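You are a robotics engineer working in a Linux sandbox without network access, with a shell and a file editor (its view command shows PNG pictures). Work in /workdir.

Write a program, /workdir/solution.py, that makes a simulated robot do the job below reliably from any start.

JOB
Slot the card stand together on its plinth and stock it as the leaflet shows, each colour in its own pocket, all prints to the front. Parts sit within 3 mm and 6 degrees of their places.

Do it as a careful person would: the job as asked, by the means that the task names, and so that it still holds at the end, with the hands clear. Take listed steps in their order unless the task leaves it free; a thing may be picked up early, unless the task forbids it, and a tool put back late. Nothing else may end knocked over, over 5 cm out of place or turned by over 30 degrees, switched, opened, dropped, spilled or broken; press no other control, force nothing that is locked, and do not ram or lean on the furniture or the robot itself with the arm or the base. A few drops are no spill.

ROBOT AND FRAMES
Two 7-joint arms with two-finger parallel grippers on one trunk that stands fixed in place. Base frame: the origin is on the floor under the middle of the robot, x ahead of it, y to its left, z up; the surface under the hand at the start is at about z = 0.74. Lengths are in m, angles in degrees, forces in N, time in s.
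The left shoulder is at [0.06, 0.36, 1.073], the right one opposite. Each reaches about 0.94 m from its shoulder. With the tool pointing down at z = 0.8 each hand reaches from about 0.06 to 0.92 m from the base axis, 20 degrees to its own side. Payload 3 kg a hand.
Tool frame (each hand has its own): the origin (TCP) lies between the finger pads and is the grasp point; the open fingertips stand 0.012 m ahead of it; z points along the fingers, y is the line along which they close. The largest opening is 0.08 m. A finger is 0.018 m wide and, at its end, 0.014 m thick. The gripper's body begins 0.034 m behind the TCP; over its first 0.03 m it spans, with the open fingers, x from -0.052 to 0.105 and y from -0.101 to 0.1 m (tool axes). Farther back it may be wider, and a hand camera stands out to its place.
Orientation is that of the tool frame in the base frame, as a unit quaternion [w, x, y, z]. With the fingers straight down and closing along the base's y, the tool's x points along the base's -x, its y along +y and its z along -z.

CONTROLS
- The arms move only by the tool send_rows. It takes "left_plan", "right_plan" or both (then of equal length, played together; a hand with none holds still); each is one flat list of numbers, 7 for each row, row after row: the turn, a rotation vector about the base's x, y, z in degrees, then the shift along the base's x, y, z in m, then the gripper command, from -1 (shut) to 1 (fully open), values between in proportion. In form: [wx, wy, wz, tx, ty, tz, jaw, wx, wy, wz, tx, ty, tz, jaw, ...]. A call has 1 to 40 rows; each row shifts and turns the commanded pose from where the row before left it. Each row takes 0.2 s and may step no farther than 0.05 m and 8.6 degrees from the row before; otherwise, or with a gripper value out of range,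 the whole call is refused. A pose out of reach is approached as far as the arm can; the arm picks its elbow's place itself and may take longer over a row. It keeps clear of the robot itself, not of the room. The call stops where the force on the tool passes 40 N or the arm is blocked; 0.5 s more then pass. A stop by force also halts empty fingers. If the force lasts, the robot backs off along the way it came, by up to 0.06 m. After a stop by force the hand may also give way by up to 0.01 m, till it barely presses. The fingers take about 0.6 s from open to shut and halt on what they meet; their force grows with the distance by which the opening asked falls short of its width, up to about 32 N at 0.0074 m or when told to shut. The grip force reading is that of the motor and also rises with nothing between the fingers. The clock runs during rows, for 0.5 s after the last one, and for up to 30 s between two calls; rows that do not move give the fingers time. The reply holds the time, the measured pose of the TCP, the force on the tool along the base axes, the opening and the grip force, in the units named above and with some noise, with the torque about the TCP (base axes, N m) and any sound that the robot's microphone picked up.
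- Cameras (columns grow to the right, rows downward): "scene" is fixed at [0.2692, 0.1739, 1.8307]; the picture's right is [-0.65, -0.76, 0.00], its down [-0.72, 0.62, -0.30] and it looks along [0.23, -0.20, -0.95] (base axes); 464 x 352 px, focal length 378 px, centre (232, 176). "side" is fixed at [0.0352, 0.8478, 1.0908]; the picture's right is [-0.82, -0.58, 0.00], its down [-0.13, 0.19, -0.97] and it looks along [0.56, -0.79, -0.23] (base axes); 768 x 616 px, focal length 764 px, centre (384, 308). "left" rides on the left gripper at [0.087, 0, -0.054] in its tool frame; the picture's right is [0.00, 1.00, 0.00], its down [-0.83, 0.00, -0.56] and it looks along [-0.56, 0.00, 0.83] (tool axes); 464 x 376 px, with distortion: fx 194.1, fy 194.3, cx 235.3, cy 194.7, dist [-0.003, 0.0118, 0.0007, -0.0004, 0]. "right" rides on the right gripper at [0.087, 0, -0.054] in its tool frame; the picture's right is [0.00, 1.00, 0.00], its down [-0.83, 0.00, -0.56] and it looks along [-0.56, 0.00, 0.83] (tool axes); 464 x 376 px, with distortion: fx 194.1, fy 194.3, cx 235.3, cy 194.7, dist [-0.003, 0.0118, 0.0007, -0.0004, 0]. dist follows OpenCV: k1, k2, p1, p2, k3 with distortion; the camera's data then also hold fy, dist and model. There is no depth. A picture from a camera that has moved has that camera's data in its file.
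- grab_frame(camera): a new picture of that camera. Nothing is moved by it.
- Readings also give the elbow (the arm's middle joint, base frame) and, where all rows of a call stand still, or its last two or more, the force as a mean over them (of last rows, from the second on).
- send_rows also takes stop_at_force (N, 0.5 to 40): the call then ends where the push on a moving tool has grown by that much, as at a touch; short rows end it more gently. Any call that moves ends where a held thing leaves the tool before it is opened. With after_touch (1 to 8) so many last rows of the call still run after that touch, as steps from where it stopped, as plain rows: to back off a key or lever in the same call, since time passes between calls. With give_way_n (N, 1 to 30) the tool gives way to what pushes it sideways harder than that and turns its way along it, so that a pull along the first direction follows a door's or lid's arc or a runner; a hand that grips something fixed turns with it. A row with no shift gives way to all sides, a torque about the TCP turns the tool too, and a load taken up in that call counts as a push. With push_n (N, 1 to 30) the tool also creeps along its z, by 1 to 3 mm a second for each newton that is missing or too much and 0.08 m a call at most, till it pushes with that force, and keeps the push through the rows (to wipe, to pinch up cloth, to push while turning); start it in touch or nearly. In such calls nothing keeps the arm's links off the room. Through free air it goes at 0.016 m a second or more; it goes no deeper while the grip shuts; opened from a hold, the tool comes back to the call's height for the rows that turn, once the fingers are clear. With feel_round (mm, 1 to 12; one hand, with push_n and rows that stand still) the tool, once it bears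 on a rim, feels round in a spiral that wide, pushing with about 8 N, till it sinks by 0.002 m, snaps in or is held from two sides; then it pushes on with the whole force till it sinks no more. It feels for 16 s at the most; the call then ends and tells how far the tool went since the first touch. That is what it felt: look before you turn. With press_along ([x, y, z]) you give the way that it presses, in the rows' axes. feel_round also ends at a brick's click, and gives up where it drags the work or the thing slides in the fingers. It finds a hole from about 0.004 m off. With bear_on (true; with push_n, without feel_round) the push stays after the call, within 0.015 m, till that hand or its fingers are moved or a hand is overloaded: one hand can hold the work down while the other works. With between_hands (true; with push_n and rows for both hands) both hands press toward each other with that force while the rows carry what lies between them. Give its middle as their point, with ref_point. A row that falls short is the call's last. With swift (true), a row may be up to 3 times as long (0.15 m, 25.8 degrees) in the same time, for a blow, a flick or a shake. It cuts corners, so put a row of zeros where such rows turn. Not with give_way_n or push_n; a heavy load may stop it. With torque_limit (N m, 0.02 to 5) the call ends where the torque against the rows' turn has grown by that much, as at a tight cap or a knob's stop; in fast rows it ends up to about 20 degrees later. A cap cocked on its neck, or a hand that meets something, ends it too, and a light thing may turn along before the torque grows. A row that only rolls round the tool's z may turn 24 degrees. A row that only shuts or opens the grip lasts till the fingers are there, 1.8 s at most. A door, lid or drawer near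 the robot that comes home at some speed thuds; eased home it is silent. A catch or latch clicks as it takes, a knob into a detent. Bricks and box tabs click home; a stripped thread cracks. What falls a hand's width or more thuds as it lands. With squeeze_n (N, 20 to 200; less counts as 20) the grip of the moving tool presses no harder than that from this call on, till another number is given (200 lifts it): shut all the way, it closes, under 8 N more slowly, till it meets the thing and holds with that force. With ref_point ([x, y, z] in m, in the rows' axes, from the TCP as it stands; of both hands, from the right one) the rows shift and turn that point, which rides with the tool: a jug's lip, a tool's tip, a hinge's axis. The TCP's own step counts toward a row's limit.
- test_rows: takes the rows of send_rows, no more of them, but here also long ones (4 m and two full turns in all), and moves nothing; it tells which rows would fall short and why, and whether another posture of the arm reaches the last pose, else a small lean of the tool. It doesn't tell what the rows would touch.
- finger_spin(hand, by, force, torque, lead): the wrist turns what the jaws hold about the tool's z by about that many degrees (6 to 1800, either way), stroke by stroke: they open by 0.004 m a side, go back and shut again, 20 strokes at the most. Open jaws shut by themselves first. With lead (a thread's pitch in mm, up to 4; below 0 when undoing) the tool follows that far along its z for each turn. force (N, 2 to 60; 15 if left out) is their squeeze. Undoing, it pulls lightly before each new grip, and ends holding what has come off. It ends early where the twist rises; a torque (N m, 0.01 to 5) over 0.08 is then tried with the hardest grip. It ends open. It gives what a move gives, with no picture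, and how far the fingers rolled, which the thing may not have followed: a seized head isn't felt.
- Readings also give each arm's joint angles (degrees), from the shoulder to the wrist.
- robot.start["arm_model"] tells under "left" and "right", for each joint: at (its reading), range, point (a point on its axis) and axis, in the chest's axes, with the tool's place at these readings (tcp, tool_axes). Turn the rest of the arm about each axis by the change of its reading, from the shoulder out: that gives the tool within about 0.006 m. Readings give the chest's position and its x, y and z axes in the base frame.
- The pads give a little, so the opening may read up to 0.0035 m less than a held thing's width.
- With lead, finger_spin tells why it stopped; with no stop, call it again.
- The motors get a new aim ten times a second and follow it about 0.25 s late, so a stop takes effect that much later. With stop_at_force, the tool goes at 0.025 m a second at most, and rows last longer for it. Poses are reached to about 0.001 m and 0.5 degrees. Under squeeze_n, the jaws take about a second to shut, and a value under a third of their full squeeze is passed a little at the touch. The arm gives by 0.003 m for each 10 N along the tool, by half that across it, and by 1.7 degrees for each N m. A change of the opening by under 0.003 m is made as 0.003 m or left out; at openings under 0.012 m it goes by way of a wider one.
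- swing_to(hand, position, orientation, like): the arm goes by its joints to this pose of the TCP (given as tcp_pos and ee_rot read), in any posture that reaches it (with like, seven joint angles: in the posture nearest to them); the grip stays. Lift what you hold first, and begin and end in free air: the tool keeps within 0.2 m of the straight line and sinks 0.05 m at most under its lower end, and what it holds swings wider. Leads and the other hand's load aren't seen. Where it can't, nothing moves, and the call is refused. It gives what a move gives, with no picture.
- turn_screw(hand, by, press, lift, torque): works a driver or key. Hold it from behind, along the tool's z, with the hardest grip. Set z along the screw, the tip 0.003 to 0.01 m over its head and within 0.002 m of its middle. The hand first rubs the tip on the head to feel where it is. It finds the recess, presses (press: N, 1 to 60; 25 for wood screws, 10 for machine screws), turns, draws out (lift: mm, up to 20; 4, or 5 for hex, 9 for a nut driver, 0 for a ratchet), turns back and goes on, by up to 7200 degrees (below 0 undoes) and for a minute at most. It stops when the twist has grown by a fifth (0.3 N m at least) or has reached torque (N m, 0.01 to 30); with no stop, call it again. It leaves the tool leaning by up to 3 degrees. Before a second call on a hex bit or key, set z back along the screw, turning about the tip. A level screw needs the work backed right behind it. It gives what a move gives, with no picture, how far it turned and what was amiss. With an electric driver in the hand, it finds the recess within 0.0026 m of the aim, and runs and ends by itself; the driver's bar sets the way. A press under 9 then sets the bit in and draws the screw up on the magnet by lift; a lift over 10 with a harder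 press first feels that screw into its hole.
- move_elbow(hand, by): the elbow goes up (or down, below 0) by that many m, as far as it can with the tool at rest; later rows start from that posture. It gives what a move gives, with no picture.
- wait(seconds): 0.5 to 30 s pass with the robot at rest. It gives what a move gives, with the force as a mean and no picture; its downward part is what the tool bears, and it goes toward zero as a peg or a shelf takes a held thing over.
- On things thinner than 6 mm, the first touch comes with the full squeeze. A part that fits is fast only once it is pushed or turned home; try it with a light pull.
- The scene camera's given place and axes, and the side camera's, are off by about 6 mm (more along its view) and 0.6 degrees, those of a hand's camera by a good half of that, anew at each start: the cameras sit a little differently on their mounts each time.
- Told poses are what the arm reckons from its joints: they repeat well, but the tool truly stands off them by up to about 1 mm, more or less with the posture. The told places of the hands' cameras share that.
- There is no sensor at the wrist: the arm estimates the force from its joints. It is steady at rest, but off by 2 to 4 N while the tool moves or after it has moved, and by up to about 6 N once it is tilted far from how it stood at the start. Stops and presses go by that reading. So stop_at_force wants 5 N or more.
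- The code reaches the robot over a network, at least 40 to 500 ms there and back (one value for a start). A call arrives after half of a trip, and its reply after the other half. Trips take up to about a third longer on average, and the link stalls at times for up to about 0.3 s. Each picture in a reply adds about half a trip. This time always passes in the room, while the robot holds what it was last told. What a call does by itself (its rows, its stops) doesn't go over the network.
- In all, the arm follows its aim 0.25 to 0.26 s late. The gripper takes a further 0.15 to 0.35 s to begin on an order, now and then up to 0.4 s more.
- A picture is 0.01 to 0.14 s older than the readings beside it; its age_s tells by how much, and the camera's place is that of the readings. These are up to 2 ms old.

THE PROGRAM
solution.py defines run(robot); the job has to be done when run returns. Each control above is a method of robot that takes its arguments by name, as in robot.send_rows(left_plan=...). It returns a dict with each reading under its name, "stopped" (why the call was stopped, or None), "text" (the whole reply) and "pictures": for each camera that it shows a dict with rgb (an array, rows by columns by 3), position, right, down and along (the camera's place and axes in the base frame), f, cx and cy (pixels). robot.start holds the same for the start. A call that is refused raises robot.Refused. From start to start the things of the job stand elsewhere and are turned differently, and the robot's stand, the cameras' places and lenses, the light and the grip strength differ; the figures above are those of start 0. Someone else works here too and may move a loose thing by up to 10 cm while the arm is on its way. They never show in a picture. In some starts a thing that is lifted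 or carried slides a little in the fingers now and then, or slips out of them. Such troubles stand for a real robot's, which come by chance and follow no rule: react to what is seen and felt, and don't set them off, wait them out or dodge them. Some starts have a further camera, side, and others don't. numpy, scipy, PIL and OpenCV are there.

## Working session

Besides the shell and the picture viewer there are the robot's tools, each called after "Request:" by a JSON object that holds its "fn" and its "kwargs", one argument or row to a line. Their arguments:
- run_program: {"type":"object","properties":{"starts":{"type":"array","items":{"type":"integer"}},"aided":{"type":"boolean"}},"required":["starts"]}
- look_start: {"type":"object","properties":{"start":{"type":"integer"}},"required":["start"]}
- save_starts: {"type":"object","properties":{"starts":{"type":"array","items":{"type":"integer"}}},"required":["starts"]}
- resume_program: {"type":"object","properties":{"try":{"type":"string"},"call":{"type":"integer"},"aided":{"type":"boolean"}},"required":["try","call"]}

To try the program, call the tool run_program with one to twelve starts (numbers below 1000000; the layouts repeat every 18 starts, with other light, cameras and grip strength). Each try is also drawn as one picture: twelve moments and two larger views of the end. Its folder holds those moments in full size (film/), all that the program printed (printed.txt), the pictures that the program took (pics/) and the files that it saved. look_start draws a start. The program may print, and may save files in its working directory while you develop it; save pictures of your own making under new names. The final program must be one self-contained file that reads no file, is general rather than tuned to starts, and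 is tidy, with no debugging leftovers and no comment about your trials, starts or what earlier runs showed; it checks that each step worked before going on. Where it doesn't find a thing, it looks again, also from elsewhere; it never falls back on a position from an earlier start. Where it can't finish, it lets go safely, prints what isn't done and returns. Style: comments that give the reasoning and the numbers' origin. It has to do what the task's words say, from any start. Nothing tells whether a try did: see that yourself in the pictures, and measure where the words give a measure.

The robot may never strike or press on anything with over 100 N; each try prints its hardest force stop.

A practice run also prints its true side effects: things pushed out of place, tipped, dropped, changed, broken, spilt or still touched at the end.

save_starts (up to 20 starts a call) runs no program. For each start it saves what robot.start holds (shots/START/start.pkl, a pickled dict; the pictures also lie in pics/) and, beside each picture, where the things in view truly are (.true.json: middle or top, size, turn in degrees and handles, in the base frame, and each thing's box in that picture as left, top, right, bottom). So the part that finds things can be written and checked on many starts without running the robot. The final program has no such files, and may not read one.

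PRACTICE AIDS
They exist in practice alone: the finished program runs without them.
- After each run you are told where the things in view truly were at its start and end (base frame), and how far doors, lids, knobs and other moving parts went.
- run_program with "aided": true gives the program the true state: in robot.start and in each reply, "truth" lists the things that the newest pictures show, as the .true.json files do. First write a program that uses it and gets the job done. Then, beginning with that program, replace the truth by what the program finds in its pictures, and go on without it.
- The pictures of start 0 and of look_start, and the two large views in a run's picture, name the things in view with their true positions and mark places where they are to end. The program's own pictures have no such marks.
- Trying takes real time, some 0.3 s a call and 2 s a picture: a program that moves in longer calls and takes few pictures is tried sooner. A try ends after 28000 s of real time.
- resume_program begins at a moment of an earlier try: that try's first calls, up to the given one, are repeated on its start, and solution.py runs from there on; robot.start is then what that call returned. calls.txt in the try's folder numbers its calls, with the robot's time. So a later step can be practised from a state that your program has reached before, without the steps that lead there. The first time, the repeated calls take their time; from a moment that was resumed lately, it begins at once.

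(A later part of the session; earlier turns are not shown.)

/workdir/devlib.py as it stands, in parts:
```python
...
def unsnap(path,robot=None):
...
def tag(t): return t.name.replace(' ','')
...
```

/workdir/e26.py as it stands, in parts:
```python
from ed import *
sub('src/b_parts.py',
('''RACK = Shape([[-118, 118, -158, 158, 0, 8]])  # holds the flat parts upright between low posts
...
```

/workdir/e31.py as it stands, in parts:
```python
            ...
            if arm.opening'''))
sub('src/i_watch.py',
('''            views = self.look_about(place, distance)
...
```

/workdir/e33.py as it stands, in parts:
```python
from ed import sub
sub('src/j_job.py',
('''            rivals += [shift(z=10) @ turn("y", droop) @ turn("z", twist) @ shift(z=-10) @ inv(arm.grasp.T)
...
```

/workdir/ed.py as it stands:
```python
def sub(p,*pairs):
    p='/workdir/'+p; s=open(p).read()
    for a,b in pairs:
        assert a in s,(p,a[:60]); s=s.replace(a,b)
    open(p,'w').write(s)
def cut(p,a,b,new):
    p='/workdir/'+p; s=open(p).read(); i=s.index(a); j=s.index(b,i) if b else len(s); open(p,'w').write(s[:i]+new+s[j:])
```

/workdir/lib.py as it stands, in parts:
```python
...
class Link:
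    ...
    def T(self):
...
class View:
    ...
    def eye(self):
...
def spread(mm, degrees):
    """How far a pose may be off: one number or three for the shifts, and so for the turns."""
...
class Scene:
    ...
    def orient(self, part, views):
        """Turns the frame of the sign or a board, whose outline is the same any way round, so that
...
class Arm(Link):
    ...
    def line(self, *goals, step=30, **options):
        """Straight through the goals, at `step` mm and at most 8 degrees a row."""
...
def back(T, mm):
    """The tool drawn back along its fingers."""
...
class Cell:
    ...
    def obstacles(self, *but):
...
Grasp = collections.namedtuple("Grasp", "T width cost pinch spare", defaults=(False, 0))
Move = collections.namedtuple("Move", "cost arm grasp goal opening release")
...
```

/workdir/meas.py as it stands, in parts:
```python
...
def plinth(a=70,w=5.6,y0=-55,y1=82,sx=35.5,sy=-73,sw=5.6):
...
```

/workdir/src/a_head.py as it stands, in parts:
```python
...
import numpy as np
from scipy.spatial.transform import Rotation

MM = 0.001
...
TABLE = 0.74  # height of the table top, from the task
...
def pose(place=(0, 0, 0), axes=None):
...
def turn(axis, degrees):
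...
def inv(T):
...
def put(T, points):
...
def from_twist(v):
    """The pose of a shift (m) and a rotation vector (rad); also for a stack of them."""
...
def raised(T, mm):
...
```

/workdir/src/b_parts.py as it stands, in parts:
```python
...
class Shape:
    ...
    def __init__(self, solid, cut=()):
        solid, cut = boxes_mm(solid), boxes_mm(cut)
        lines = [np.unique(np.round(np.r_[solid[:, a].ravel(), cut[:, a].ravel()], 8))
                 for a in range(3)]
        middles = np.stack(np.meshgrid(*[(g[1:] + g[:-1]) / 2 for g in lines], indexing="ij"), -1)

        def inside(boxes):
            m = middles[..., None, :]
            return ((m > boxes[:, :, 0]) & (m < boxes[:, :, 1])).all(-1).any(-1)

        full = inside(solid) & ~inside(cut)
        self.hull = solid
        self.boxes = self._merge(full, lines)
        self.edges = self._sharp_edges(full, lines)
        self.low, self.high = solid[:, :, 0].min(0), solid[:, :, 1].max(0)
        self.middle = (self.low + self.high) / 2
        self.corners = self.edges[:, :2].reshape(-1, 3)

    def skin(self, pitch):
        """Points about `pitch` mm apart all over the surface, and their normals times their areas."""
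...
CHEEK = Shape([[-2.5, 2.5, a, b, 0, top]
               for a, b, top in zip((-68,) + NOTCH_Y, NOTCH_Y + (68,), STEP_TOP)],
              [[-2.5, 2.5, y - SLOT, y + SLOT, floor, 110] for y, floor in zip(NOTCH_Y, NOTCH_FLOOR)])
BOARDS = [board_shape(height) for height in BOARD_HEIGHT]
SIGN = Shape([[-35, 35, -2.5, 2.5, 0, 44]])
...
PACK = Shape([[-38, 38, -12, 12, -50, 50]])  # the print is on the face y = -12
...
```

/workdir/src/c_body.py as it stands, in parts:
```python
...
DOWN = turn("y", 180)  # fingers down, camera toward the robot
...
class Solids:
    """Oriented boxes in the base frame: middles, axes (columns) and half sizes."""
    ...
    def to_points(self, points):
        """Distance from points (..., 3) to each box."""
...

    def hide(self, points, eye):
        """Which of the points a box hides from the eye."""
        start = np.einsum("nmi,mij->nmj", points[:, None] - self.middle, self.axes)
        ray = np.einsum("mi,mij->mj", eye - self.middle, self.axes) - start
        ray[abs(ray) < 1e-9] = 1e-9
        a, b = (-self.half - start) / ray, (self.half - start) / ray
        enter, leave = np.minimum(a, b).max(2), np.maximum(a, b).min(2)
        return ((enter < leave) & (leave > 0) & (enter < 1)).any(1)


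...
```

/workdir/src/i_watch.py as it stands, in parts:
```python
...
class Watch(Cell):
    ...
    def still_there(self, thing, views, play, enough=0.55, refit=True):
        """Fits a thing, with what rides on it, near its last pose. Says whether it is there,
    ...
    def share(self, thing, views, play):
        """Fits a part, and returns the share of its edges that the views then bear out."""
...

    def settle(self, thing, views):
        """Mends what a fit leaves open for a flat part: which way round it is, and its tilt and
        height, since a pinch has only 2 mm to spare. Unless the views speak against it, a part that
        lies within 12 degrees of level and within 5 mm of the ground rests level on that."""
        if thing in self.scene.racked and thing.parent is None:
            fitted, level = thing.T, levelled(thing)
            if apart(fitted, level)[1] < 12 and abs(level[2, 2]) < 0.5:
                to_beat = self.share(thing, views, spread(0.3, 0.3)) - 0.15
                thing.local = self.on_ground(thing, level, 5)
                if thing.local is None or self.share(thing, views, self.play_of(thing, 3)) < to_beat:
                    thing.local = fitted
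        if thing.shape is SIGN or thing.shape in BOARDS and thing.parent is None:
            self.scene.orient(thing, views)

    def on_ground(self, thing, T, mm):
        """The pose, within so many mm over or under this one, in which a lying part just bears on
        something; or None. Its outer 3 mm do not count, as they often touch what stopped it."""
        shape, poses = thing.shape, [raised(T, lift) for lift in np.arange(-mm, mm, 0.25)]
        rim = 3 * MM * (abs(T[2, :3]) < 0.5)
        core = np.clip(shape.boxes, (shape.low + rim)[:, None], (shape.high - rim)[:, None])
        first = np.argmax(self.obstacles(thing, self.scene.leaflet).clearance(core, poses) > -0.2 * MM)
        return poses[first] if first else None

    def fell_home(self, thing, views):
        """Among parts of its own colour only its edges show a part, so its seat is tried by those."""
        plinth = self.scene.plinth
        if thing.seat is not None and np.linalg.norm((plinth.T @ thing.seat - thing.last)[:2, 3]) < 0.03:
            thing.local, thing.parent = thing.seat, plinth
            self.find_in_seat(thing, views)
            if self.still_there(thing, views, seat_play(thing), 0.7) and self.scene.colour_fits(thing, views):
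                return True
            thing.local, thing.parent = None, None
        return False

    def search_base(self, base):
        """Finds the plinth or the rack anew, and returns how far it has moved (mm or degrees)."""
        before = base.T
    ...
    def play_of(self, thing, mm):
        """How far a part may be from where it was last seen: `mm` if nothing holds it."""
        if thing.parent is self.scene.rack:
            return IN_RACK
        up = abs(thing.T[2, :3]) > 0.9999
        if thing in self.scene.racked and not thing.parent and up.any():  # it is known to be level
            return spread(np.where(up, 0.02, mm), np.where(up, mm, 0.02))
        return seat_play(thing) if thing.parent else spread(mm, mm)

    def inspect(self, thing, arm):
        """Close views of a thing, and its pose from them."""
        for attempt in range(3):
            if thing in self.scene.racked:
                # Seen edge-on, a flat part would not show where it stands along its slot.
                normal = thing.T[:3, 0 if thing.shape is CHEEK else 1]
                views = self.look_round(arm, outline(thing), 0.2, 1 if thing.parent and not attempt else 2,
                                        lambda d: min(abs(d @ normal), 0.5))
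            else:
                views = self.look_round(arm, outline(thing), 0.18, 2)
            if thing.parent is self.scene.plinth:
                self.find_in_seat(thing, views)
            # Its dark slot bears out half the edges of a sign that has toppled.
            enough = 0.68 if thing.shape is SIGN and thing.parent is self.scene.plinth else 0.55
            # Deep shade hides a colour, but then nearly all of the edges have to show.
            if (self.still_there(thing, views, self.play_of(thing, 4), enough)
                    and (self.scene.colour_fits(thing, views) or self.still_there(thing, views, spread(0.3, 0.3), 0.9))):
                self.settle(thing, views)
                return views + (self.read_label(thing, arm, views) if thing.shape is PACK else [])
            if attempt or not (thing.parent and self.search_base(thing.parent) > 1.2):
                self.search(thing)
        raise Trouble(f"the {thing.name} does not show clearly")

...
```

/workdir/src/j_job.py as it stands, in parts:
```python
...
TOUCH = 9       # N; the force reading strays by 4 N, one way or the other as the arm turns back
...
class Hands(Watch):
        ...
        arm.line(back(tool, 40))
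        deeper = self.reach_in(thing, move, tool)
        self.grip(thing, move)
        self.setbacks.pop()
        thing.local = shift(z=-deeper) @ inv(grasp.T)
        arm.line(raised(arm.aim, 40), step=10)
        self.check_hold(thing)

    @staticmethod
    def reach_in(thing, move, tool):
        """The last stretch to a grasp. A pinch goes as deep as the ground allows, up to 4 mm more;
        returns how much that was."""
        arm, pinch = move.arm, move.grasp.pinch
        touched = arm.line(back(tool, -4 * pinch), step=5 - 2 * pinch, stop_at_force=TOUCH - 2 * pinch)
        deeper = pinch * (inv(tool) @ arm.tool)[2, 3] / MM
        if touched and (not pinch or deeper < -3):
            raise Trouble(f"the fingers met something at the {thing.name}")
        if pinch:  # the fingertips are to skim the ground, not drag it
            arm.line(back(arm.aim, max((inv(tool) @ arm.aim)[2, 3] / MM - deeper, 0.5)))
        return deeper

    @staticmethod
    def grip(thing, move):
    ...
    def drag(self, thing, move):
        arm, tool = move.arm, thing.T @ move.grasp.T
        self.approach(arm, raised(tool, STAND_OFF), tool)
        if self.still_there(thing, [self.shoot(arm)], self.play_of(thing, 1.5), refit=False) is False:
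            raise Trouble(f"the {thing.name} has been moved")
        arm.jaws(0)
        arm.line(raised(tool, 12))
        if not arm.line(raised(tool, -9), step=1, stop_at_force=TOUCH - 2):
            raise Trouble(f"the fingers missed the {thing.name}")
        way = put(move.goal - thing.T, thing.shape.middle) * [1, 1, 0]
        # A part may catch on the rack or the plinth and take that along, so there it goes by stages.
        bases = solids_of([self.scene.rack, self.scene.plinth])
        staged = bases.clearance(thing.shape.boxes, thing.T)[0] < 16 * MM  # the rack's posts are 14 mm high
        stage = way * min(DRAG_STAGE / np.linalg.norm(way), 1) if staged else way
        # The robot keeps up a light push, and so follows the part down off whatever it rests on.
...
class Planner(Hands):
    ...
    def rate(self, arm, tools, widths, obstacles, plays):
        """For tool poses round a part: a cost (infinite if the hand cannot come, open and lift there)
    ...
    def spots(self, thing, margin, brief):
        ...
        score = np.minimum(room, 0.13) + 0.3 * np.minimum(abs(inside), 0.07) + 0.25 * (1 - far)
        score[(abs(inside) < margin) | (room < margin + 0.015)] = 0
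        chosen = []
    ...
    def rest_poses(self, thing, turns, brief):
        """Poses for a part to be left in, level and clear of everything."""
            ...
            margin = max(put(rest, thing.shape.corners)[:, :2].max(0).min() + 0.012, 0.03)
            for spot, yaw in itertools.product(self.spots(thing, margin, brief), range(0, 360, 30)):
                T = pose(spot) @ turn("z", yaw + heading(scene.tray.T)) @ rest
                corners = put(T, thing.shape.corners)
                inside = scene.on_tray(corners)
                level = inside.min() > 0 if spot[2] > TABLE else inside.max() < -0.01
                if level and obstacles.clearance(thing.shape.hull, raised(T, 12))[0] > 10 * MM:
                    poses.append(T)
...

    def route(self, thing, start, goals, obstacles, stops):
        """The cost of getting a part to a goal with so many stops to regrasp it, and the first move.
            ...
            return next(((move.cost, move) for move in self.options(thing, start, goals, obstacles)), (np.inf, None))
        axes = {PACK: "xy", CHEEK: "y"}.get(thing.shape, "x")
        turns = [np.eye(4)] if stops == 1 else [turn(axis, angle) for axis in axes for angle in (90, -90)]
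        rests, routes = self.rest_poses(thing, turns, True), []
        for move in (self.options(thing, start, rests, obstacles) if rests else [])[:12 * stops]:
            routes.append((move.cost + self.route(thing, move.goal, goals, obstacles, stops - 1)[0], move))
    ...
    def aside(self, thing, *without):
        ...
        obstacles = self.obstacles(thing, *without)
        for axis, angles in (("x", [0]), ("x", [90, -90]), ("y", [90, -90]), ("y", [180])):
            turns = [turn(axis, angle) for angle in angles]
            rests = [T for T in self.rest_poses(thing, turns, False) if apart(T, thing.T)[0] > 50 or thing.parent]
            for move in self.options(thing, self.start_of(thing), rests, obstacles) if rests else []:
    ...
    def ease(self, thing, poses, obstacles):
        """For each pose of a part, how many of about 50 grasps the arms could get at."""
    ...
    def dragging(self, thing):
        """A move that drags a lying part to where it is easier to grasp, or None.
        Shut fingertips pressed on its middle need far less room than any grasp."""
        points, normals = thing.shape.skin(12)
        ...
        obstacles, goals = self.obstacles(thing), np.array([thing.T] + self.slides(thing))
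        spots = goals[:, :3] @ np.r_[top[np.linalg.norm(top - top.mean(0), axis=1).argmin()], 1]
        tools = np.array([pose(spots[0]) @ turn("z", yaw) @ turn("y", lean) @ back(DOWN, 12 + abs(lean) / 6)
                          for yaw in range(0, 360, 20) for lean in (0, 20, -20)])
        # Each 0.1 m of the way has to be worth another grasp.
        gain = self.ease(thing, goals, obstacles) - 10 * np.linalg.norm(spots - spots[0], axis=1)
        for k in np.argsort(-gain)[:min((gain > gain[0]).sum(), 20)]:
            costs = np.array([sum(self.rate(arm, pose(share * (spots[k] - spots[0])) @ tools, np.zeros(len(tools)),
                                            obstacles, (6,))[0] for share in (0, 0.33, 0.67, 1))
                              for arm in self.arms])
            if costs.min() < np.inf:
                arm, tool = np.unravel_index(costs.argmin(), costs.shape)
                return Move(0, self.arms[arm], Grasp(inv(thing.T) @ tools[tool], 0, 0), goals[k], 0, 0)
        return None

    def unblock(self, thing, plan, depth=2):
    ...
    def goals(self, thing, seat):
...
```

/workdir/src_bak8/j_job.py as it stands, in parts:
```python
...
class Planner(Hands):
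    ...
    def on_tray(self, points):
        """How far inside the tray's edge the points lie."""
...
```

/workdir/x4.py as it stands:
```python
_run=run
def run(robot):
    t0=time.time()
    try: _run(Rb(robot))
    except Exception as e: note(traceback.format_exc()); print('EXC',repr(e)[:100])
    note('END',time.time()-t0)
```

View /workdir/v/a.png

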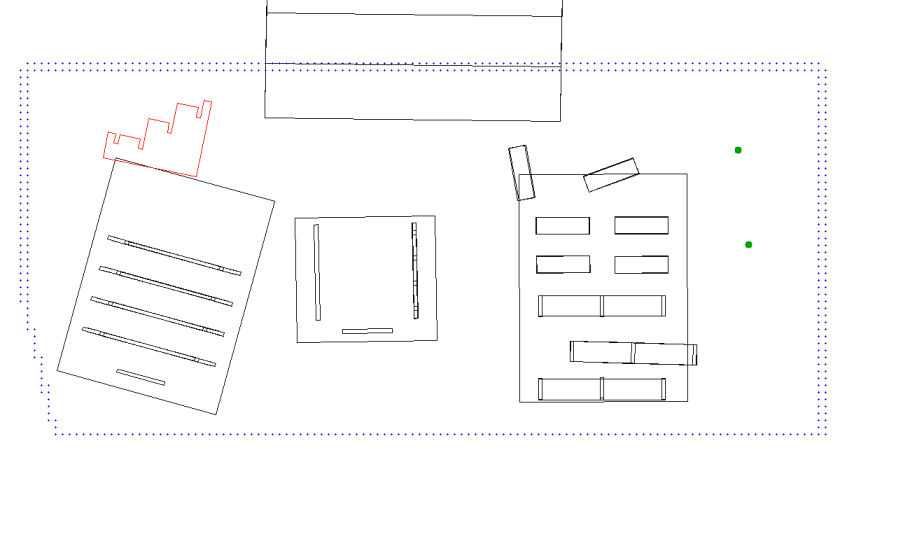

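```bash
cd /workdir && cat > e34.py <<'E'
from ed import sub
sub('src/a_head.py',('''from scipy.spatial''','''from scipy.optimize import linprog
from scipy.spatial'''))
sub('src/c_body.py',
('''    def hide(self, points, eye):
        """Which of the points a box hides from the eye."""
        start = np.einsum("nmi,mij->nmj", points[:, None] - self.middle, self.axes)
        ray = np.einsum("mi,mij->mj", eye - self.middle, self.axes) - start
        ray[abs(ray) < 1e-9] = 1e-9
        a, b = (-self.half - start) / ray, (self.half - start) / ray
        enter, leave = np.minimum(a, b).max(2), np.maximum(a, b).min(2)
        return ((enter < leave) & (leave > 0) & (enter < 1)).any(1)
''','''    def _crossings(self, points, ends):
        """The shares of the way from the points to the ends at which that enters and leaves each box."""
        start, end = [np.einsum("...mi,mij->...mj", P[..., None, :] - self.middle, self.axes) for P in (points, ends)]
        ray = end - start
        ray[abs(ray) < 1e-9] = 1e-9
        a, b = (-self.half - start) / ray, (self.half - start) / ray
        return np.minimum(a, b).max(2), np.maximum(a, b).min(2)

    def hide(self, points, eye):
        """Which of the points a box hides from the eye."""
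        enter, leave = self._crossings(points, eye)
        return ((enter < leave) & (leave > 0) & (enter < 1)).any(1)

    def drops(self, points):
        """How far each point could sink, 1 m at most; a box that it is in does not hold it."""
        enter, leave = self._crossings(points, points - [0, 0, 1])
        return np.where((enter < leave) & (enter > 0), enter, 1).min(1)
'''))
s=open('src/i_watch.py').read()
a=s.index('    def settle(self'); b=s.index('    def fell_home')
s=s[:a]+'''    def settle(self, thing, views):
        """Mends what a fit leaves open for a flat part: which way round it is, and the tilt and
        height of one that lies, since a pinch has only 2 mm to spare. Unless the views speak
        against it, such a part rests on what is known to be under it."""
        if self.lies(thing):
            fitted = best = thing.T
            to_beat = self.share(thing, views, spread(0.3, 0.3)) - 0.15
            for rim in (3, 0):  # its outer 3 mm may bear on a thing, or only touch its side
                thing.local = self.rested(thing, fitted, rim)
                now = self.share(thing, views, self.play_of(thing, 3))
                if now > to_beat:
                    to_beat, best = now + 0.03, self.rested(thing, thing.T, rim)
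            thing.local = best
        if thing.shape is SIGN or thing.shape in BOARDS and thing.parent is None:
            self.scene.orient(thing, views)

    def lies(self, thing):
        """Whether it is a loose flat part, within 25 degrees of level."""
        return thing in self.scene.racked and not thing.parent and abs(thing.T[2, :3] @ thing.shape.across) > 0.9

    def rested(self, thing, T, rim):
        """The pose near T in which a lying part has its middle as low as the ground lets it.
        Ground up to 6 mm above its underside counts, as a fit may be that much too low."""
        points, normals = thing.shape.skin(4)
        points = points[normals @ T[2, :3] < -0.8 * np.linalg.norm(normals, axis=1)]
        round_them = points[:, None] + np.r_[np.eye(3), -np.eye(3)] * (1 - thing.shape.across) * rim * MM
        inner = (Solids([(thing.shape.boxes, np.eye(4))]).to_points(round_them).min(2) < 0.1 * MM).all(1)
        points = put(T, points[inner])
        middle = points.mean(0)
        drops = self.obstacles(thing, self.scene.leaflet).drops(points + [0, 0, 6 * MM]) - 6 * MM
        # Each point sinks by the middle's share and by the slope along x and y.
        sink, a, b = linprog([-1, 0, 0], np.c_[np.ones(len(points)), (points - middle)[:, :2]], drops,
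                             bounds=(None, None)).x
        return pose(middle) @ from_twist([0, 0, -sink, -b, a, 0]) @ pose(-middle) @ T

'''+s[b:]
open('src/i_watch.py','w').write(s)
sub('src/i_watch.py',
('''        up = abs(thing.T[2, :3]) > 0.9999
        if thing in self.scene.racked and not thing.parent and up.any():  # it is known to be level
            return spread(np.where(up, 0.02, mm), np.where(up, mm, 0.02))
''','''        if self.lies(thing):  # the ground has settled its tilt and height
            return spread(np.where(thing.shape.across, 0.02, mm), np.where(thing.shape.across, mm, 0.02))
'''),
('''                normal = thing.T[:3, 0 if thing.shape is CHEEK else 1]
''','''                normal = thing.T[:3, :3] @ thing.shape.across
'''),
('''            if (self.still_there(thing, views, self.play_of(thing, 4), enough)
''','''            if (self.still_there(thing, views, self.play_of(thing, 4) if thing.parent else spread(4, 4), enough)
'''))
sub('src/b_parts.py',
('''        self.corners = self''','''        self.across = np.eye(3)[(self.high - self.low).argmin()]  # the way it is thinnest
        self.corners = self'''))
sub('src/j_job.py',
('''(room < margin + 0.015)] = 0''','''(room < 0.7 * margin + 0.02)] = 0'''),
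('''            for spot, yaw in itertools.product(self.spots(thing, margin, brief), range(0, 360, 30)):
''','''            spots = self.spots(thing, margin, brief)
            if brief and thing in scene.racked and rest[2, 2] < 0.1:  # there may still be room on the plinth
                spots += list(put(scene.plinth.T, np.array([[-25, 0, 0], [25, 0, 0]]) * MM))
            for spot, yaw in itertools.product(spots, range(0, 360, 30)):
'''),
('''                corners = put(T, thing.shape.corners)
                inside = scene.on_tray(corners)
                level = inside.min() > 0 if spot[2] > TABLE else inside.max() < -0.01
''','''                inside = scene.on_tray(put(T, thing.shape.corners))
                level = inside.min() > 0 if scene.on_tray(spot[None])[0] > 0 else inside.max() < -0.01
'''),
('''        for axis, angles in (("x", [0]), ("x", [90, -90]), ("y", [90, -90]), ("y", [180])):
            turns = [turn(axis, angle) for angle in angles]
''','''        for turns in ([np.eye(4)], self.toppled(thing), [turn("y", 180)]):
'''),
('''        axes = {PACK: "xy", CHEEK: "y"}.get(thing.shape, "x")
        turns = [np.eye(4)] if stops == 1 else [turn(axis, angle) for axis in axes for angle in (90, -90)]
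        rests, routes = self.rest_poses(thing, turns, True), []
''','''        rests, routes = self.rest_poses(thing, [np.eye(4)] if stops == 1 else self.toppled(thing), True), []
'''),
('''    def route(self''','''    @staticmethod
    def toppled(thing):
        """The turns that put a part on a side on which it stays."""
        axes = {PACK: "xy", CHEEK: "y"}.get(thing.shape, "x")
        return [turn(axis, angle) for axis in axes for angle in (90, -90)]

    def route(self'''),
('''        Shut fingertips pressed on its middle need far less room than any grasp."""''',
 '''        Shut fingertips pressed on it, at its middle if may be, need far less room than any grasp."""'''),
('''        spots = goals[:, :3] @ np.r_[top[np.linalg.norm(top - top.mean(0), axis=1).argmin()], 1]
        tools = np.array([pose(spots[0]) @ turn("z", yaw) @ turn("y", lean) @ back(DOWN, 12 + abs(lean) / 6)
                          for yaw in range(0, 360, 20) for lean in (0, 20, -20)])
        # Each 0.1 m of the way has to be worth another grasp.
        gain = self.ease(thing, goals, obstacles) - 10 * np.linalg.norm(spots - spots[0], axis=1)
        for k in np.argsort(-gain)[:min((gain > gain[0]).sum(), 20)]:
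            costs = np.array([sum(self.rate(arm, pose(share * (spots[k] - spots[0])) @ tools, np.zeros(len(tools)),
                                            obstacles, (6,))[0] for share in (0, 0.33, 0.67, 1))
                              for arm in self.arms])
            if costs.min() < np.inf:
                arm, tool = np.unravel_index(costs.argmin(), costs.shape)
                return Move(0, self.arms[arm], Grasp(inv(thing.T) @ tools[tool], 0, 0), goals[k], 0, 0)
        return None
''','''        ways = (goals - thing.T)[:, :3] @ np.r_[top.mean(0), 1]
        wanted = top.mean(0) + 0.25 * np.r_[np.zeros((1, 3)), np.eye(3), -np.eye(3)] * np.ptp(top, axis=0)
        spots = top[np.linalg.norm(top - wanted[:, None], axis=2).argmin(1)]
        tools = np.array([pose(spot) @ turn("z", yaw) @ turn("y", lean) @ back(DOWN, 12 + abs(lean) / 6)
                          for spot in put(thing.T, np.unique(spots, axis=0))
                          for yaw in range(0, 360, 20) for lean in (0, 20, -20)])
        off_middle = 100 * np.linalg.norm(put(inv(thing.T), tools[:, :3] @ [0, 0, 12 * MM, 1]) - spots[0], axis=1)
        # Each 0.1 m of the way has to be worth another grasp.
        gain = self.ease(thing, goals, obstacles) - 10 * np.linalg.norm(ways, axis=1)
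        for k in np.argsort(-gain)[:min((gain > gain[0]).sum(), 20)]:
            costs = np.array([sum(self.rate(arm, pose(share * ways[k]) @ tools, np.zeros(len(tools)),
                                            obstacles, (6,))[0] for share in (0, 0.33, 0.67, 1))
                              for arm in self.arms]) + off_middle
            if costs.min() < np.inf:
                arm, tool = np.unravel_index(costs.argmin(), costs.shape)
                return Move(0, self.arms[arm], Grasp(inv(thing.T) @ tools[tool], 0, 0), goals[k], 0, 0)
        return None
'''),
('''        if not arm.line(raised(tool, -9), step=1, stop_at_force=TOUCH - 2):
''','''        if not arm.line(raised(tool, -9), step=1, stop_at_force=TOUCH - 2):
            self.setbacks.append((arm, tool))
'''))
E
python e34.py && python build.py x4.py && cat > t116.py <<'E'
# settle: recorded pose vs new rested pose, on lying parts
from offd import *
import sys
L.note=lambda *a:None
for r in sys.argv[1:]:
  for f in sorted(glob.glob(f'runs/{r}*/s*_i_*.pkl')):
    if not any(k in f for k in ('cheek','board','sign')): continue
    J,V=unsnap(f); t=next(x for x in J.scene.things if tag(x)==f.split('_')[-1][:-4])
    if not J.lies(t): continue
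    old=t.T; s0=J.share(t,V,spread(.05,.05)); t.local=old
    s1=J.share(t,V,spread(4,4)); fitted=t.T; t0=time.time(); J.settle(t,V); new=t.T; s2=J.share(t,V,spread(.05,.05))
    def dz(A,B):
        c=np.array(list(itertools.product(*zip(t.shape.low,t.shape.high)))); a,b=np.sort(put(A,c)[:,2]),np.sort(put(B,c)[:,2]); return abs(a-b).max()*1e3
    tl=lambda T:np.degrees(np.arccos(min(abs(T[2,:3]@t.shape.across),1)))
    print(f[5:-4].ljust(32),f'old {s0:.2f} t{tl(old):4.1f} | free {s1:.2f} t{tl(fitted):4.1f} | new {s2:.2f} t{tl(new):4.1f} z{put(new,t.shape.middle)[2]*1e3:.1f} dz old {dz(old,new):.1f} free {dz(fitted,new):.1f}','KEPT' if dz(fitted,new)<.01 else '')
E
python t116.py 055_start103 055_start104 055_start105 055_start109 054_start96 054_start99 054_start100
```

```text
055_start103/s0101_i_cheek1      old 0.98 t 0.0 | free 0.97 t 0.5 | new 0.98 t 0.1 z759.1 dz old 0.3 free 0.7 
055_start103/s0122_i_cheek1      old 0.94 t 0.0 | free 0.94 t 0.1 | new 0.93 t 0.0 z742.5 dz old 0.0 free 0.8 
055_start103/s0182_i_cheek2      old 0.78 t 0.0 | free 0.91 t 4.0 | new 0.97 t 5.2 z755.4 dz old 9.1 free 1.4 
055_start103/s0201_i_cheek2      old 0.60 t 0.0 | free 0.79 t 3.3 | new 0.91 t 5.1 z755.3 dz old 9.1 free 2.2 
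055_start103/s0239_i_cheek2      old 0.92 t 5.2 | free 0.94 t 5.2 | new 0.93 t 5.1 z755.2 dz old 0.2 free 0.2 
055_start103/s0268_i_cheek2      old 0.78 t 0.0 | free 0.93 t 4.7 | new 0.92 t 5.6 z755.2 dz old 9.2 free 1.3 
055_start103/s0289_i_cheek2      old 0.59 t 0.0 | free 0.79 t 4.3 | new 0.92 t 5.6 z754.9 dz old 9.2 free 2.6 
055_start103/s0315_i_cheek2      old 0.61 t 0.0 | free 0.82 t 3.1 | new 0.72 t13.2 z754.5 dz old 17.4 free 12.1 
055_start103/s0345_i_cheek2      old 0.88 t10.2 | free 0.90 t10.2 | new 0.77 t13.2 z753.6 dz old 4.6 free 4.6 
055_start103/s0374_i_cheek2      old 0.94 t 9.1 | free 0.94 t 9.1 | new 0.94 t 9.1 z751.7 dz old 0.0 free 0.0 KEPT
055_start103/s0413_i_board4      old 0.72 t 0.0 | free 0.81 t 0.2 | new 0.82 t 0.0 z742.5 dz old 0.2 free 1.2 
055_start103/s0418_i_cheek2      old 0.90 t 8.6 | free 0.91 t 9.2 | new 0.91 t 9.2 z751.4 dz old 0.9 free 0.0 KEPT
055_start103/s0444_i_cheek2      old 0.96 t 0.0 | free 0.95 t 0.2 | new 0.96 t 0.0 z742.5 dz old 0.1 free 0.5 
055_start104/s0105_i_cheek1      old 0.97 t13.2 | free 0.98 t13.3 | new 0.98 t13.3 z761.0 dz old 0.1 free 0.0 KEPT
055_start104/s0168_i_cheek2      old 0.97 t14.0 | free 0.97 t14.0 | new 0.97 t14.0 z767.7 dz old 0.0 free 0.0 KEPT
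055_start104/s0189_i_cheek2      old 0.68 t14.3 | free 0.67 t14.7 | new 0.61 t15.2 z762.9 dz old 6.3 free 5.3 
055_start104/s0208_i_cheek2      old 0.57 t 0.0 | free 0.69 t 7.4 | new 0.68 t17.7 z752.0 dz old 34.1 free 22.8 
055_start104/s0241_i_cheek2      old 0.74 t 0.0 | free 0.96 t 4.5 | new 0.91 t 4.5 z746.8 dz old 8.2 free 1.2 
055_start104/s0245_i_cheek2      old 0.73 t 0.0 | free 0.95 t 4.1 | new 0.95 t 4.5 z746.8 dz old 8.2 free 1.8 
055_start104/s0264_i_cheek2      old 0.70 t 0.0 | free 0.75 t 1.6 | new 0.68 t 0.0 z742.5 dz old 7.7 free 9.2 
055_start104/s0268_i_cheek2      old 0.73 t 0.0 | free 0.77 t 1.5 | new 0.70 t 0.0 z742.5 dz old 7.7 free 8.3 
055_start104/s0272_i_cheek2      old 0.74 t 0.0 | free 0.73 t 1.2 | new 0.68 t 0.0 z742.5 dz old 7.7 free 8.3 
055_start104/s0276_i_cheek2      old 0.70 t 0.0 | free 0.73 t 1.4 | new 0.74 t 5.3 z748.6 dz old 7.9 free 6.5 
055_start104/s0280_i_cheek2      old 0.67 t 0.0 | free 0.66 t 1.7 | new 0.74 t 5.0 z748.3 dz old 7.9 free 6.9 
055_start104/s0284_i_cheek2      old 0.71 t 0.0 | free 0.74 t 1.7 | new 0.76 t 5.3 z748.6 dz old 7.9 free 6.8 
055_start105/s0090_i_cheek1      old 0.99 t12.5 | free 0.99 t12.5 | new 0.99 t12.5 z759.1 dz old 0.0 free 0.0 KEPT
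055_start105/s0111_i_cheek1      old 0.99 t12.6 | free 0.99 t12.6 | new 0.99 t12.6 z759.3 dz old 0.0 free 0.0 KEPT
055_start105/s0132_i_cheek1      old 0.77 t13.2 | free 0.98 t12.1 | new 0.98 t12.1 z757.1 dz old 2.2 free 0.0 KEPT
055_start105/s0165_i_cheek1      old 0.93 t 0.0 | free 0.94 t 0.3 | new 0.93 t 0.0 z742.5 dz old 0.0 free 0.6 
055_start105/s0249_i_cheek2      old 0.94 t17.2 | free 0.94 t17.2 | new 0.94 t17.2 z763.4 dz old 0.0 free 0.0 KEPT
055_start105/s0269_i_cheek2      old 0.95 t 0.0 | free 0.95 t 0.2 | new 0.94 t 0.0 z742.5 dz old 0.0 free 0.5 
055_start109/s0098_i_cheek1      old 0.93 t 0.0 | free 0.94 t 0.6 | new 0.93 t 0.0 z759.0 dz old 0.1 free 1.3 
055_start109/s0123_i_cheek1      old 0.93 t 0.0 | free 0.93 t 0.2 | new 0.92 t 0.0 z742.5 dz old 0.1 free 0.4 
055_start109/s0184_i_cheek2      old 1.00 t 0.0 | free 1.00 t 0.5 | new 1.00 t 0.5 z750.6 dz old 0.8 free 0.0 KEPT
055_start109/s0213_i_cheek2      old 0.69 t 0.0 | free 0.87 t 7.2 | new 0.93 t 7.4 z751.4 dz old 10.7 free 0.7 
055_start109/s0240_i_cheek2      old 0.94 t 0.0 | free 0.92 t 0.4 | new 0.93 t 0.0 z742.5 dz old 0.0 free 0.7 
054_start96/s0110_i_cheek2       old 0.94 t12.7 | free 0.94 t12.7 | new 0.94 t12.7 z766.3 dz old 0.0 free 0.0 KEPT
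054_start96/s0133_i_cheek2       old 0.97 t 3.6 | free 0.97 t 3.6 | new 0.94 t 3.6 z746.6 dz old 1.1 free 1.1 
054_start96/s0159_i_cheek2       old 0.92 t 0.0 | free 0.94 t 0.4 | new 0.93 t 0.0 z742.5 dz old 0.1 free 1.1 
054_start96/s0252_i_board1       old 0.97 t11.5 | free 0.97 t11.5 | new 0.95 t12.4 z755.6 dz old 0.9 free 0.9 
054_start96/s0271_i_board1       old 0.64 t 0.0 | free 0.81 t 1.4 | new 0.79 t 4.1 z747.2 dz old 8.2 free 4.1 
054_start96/s0304_i_board1       old 0.98 t 5.1 | free 0.98 t 5.0 | new 0.98 t 3.7 z747.2 dz old 1.7 free 1.6 
054_start96/s0334_i_board1       old 1.00 t 0.0 | free 0.99 t 0.1 | new 1.00 t 0.0 z742.5 dz old 0.1 free 0.4 
054_start96/s1024_i_pricesign    old 1.00 t 0.0 | free 0.98 t 1.7 | new 0.99 t 0.0 z742.5 dz old 0.2 free 1.1 
054_start96/s1042_i_pricesign    old 0.81 t 0.0 | free 0.81 t 1.2 | new 0.75 t 0.0 z742.5 dz old 0.2 free 1.6 
054_start96/s1070_i_pricesign    old 0.82 t 0.0 | free 0.85 t 1.3 | new 0.82 t 0.0 z750.5 dz old 0.1 free 1.0 
054_start96/s1140_i_pricesign    old 0.79 t 0.0 | free 0.97 t 2.1 | new 0.89 t 0.0 z742.5 dz old 0.1 free 2.5 
054_start96/s1180_i_pricesign    old 0.96 t 0.0 | free 0.88 t 4.2 | new 0.96 t 0.0 z742.5 dz old 0.2 free 4.3 
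054_start96/s1210_i_pricesign    old 1.00 t 0.0 | free 0.99 t 1.0 | new 1.00 t 0.0 z750.5 dz old 0.1 free 0.8 
054_start99/s0096_i_cheek1       old 0.92 t12.4 | free 0.92 t12.4 | new 0.86 t11.2 z758.0 dz old 3.1 free 3.2 
054_start99/s0119_i_cheek1       old 0.92 t12.2 | free 0.92 t12.2 | new 0.92 t12.2 z758.9 dz old 0.0 free 0.0 KEPT
054_start99/s0124_i_cheek1       old 0.72 t11.9 | free 0.73 t11.9 | new 0.73 t11.9 z760.4 dz old 0.5 free 0.0 KEPT
054_start99/s0130_i_cheek1       old 0.70 t11.9 | free 0.71 t11.9 | new 0.71 t11.9 z760.4 dz old 0.1 free 0.0 KEPT
054_start99/s0136_i_cheek1       old 0.91 t12.1 | free 0.91 t12.1 | new 0.90 t12.1 z759.1 dz old 0.0 free 0.0 KEPT
054_start99/s0175_i_cheek1       old 0.96 t12.7 | free 0.96 t12.7 | new 0.96 t12.7 z758.1 dz old 0.0 free 0.0 KEPT
054_start100/s0111_i_cheek1      old 0.86 t13.9 | free 0.85 t13.8 | new 0.82 t13.4 z765.1 dz old 2.8 free 2.8 
054_start100/s0136_i_cheek1      old 0.75 t 0.0 | free 0.87 t 5.4 | new 0.91 t 4.6 z747.5 dz old 8.3 free 3.7 
054_start100/s0162_i_cheek1      old 0.95 t 4.1 | free 0.95 t 4.1 | new 0.95 t 4.1 z746.3 dz old 0.0 free 0.0 KEPT
054_start100/s0188_i_cheek1      old 0.92 t 0.0 | free 0.91 t 0.3 | new 0.92 t 0.0 z742.5 dz old 0.0 free 1.0 
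054_start100/s0481_i_board1      old 0.97 t12.0 | free 0.97 t12.3 | new 0.95 t 9.8 z747.1 dz old 2.0 free 2.3 
054_start100/s0495_i_board1      old 0.78 t 0.0 | free 0.88 t 1.2 | new 0.98 t 0.0 z742.5 dz old 0.0 free 2.2 
054_start100/s0632_i_board4      old 0.97 t 2.4 | free 0.97 t 2.4 | new 0.97 t 2.4 z754.7 dz old 1.0 free 1.0 
054_start100/s0644_i_board4      old 0.84 t 2.2 | free 0.84 t 2.1 | new 0.84 t 2.4 z754.8 dz old 1.7 free 1.7 
```

```bash
cd /workdir && ls && wc -l src/*.py && cat drop.json
```

```text
__pycache__
b0_flat.txt
b1_flat.txt
bench.py
build.py
cal0.pkl
cal1.pkl
chk.py
core0.py
data
det.sh
dev.py
devlib.py
drop.json
e1.py
e10.py
e11.py
e12.py
e13.py
e14.py
e15.py
e16.py
e17.py
e18.py
e19.py
e2.py
e20.py
e21.py
e22.py
e23.py
e24.py
e25.py
e26.py
e27.py
e28.py
e29.py
e3.py
e30.py
e31.py
e32.py
e33.py
e34.py
e4.py
e5.py
e6.py
e7.py
e8.py
e9.py
ed.py
ev.sh
exp.py
faces.pkl
ins.sh
lg.sh
lib.py
libdev.py
log0.pkl
log1.pkl
m1.py
m2.py
meas.py
off.py
offd.py
par.sh
pics
resume.json
rs.py
runs
sh.sh
shots
sizes.py
sl.sh
slips.py
smoke.py
solution.py
src
src_bak1
src_bak10
src_bak11
src_bak2
src_bak3
src_bak4
src_bak5
src_bak6
src_bak7
src_bak8
src_bak9
start0
t.py
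t10.py
t100.py
t101.py
t102.py
t103.py
t104.py
t105.py
t106.py
t107.py
t108.py
t109.py
t11.py
t110.py
t111.py
t112.py
t113.py
t114.py
t115.py
t116.py
t12.py
t13.py
t14.py
t15.py
t16.py
t17.py
t18.py
t19.py
t2.py
t20.py
t21.py
t22.py
t23.py
t24.py
t25.py
t26.py
t27.py
t28.py
t3.py
t30.py
t31.py
t32.py
t33.py
t34.py
t35.py
t36.py
t37.py
t38.py
t39.py
t4.py
t40.py
t41.py
t42.py
t43.py
t44.py
t45.py
t46.py
t5.py
t6.py
t69.py
t7.py
t8.py
t85.py
t87.py
t9.py
t90.py
t91.py
t92.py
t93.py
t94.py
t95.py
t96.py
t_det.py
tools.py
tpost.py
tr.sh
ttab.py
v
vend.py
vm.py
vo.py
vs.py
vv.py
x1.py
x10.py
x11.py
x2.py
x3.py
x4.py
x5.py
x6.py
x7.py
x8.py
x9.py
x_collect.py
    83 src/a_head.py
   128 src/b_parts.py
   147 src/c_body.py
   234 src/d_sight.py
   526 src/e_find.py
   113 src/f_arm.py
   254 src/g_cell.py
    87 src/h_plan.py
   298 src/i_watch.py
   815 src/j_job.py
  2685 total
{"seed":1,"until":"board","power":1.5,"drops":[[["cheek 1","cheek 2"],2,"drop"]]}
```

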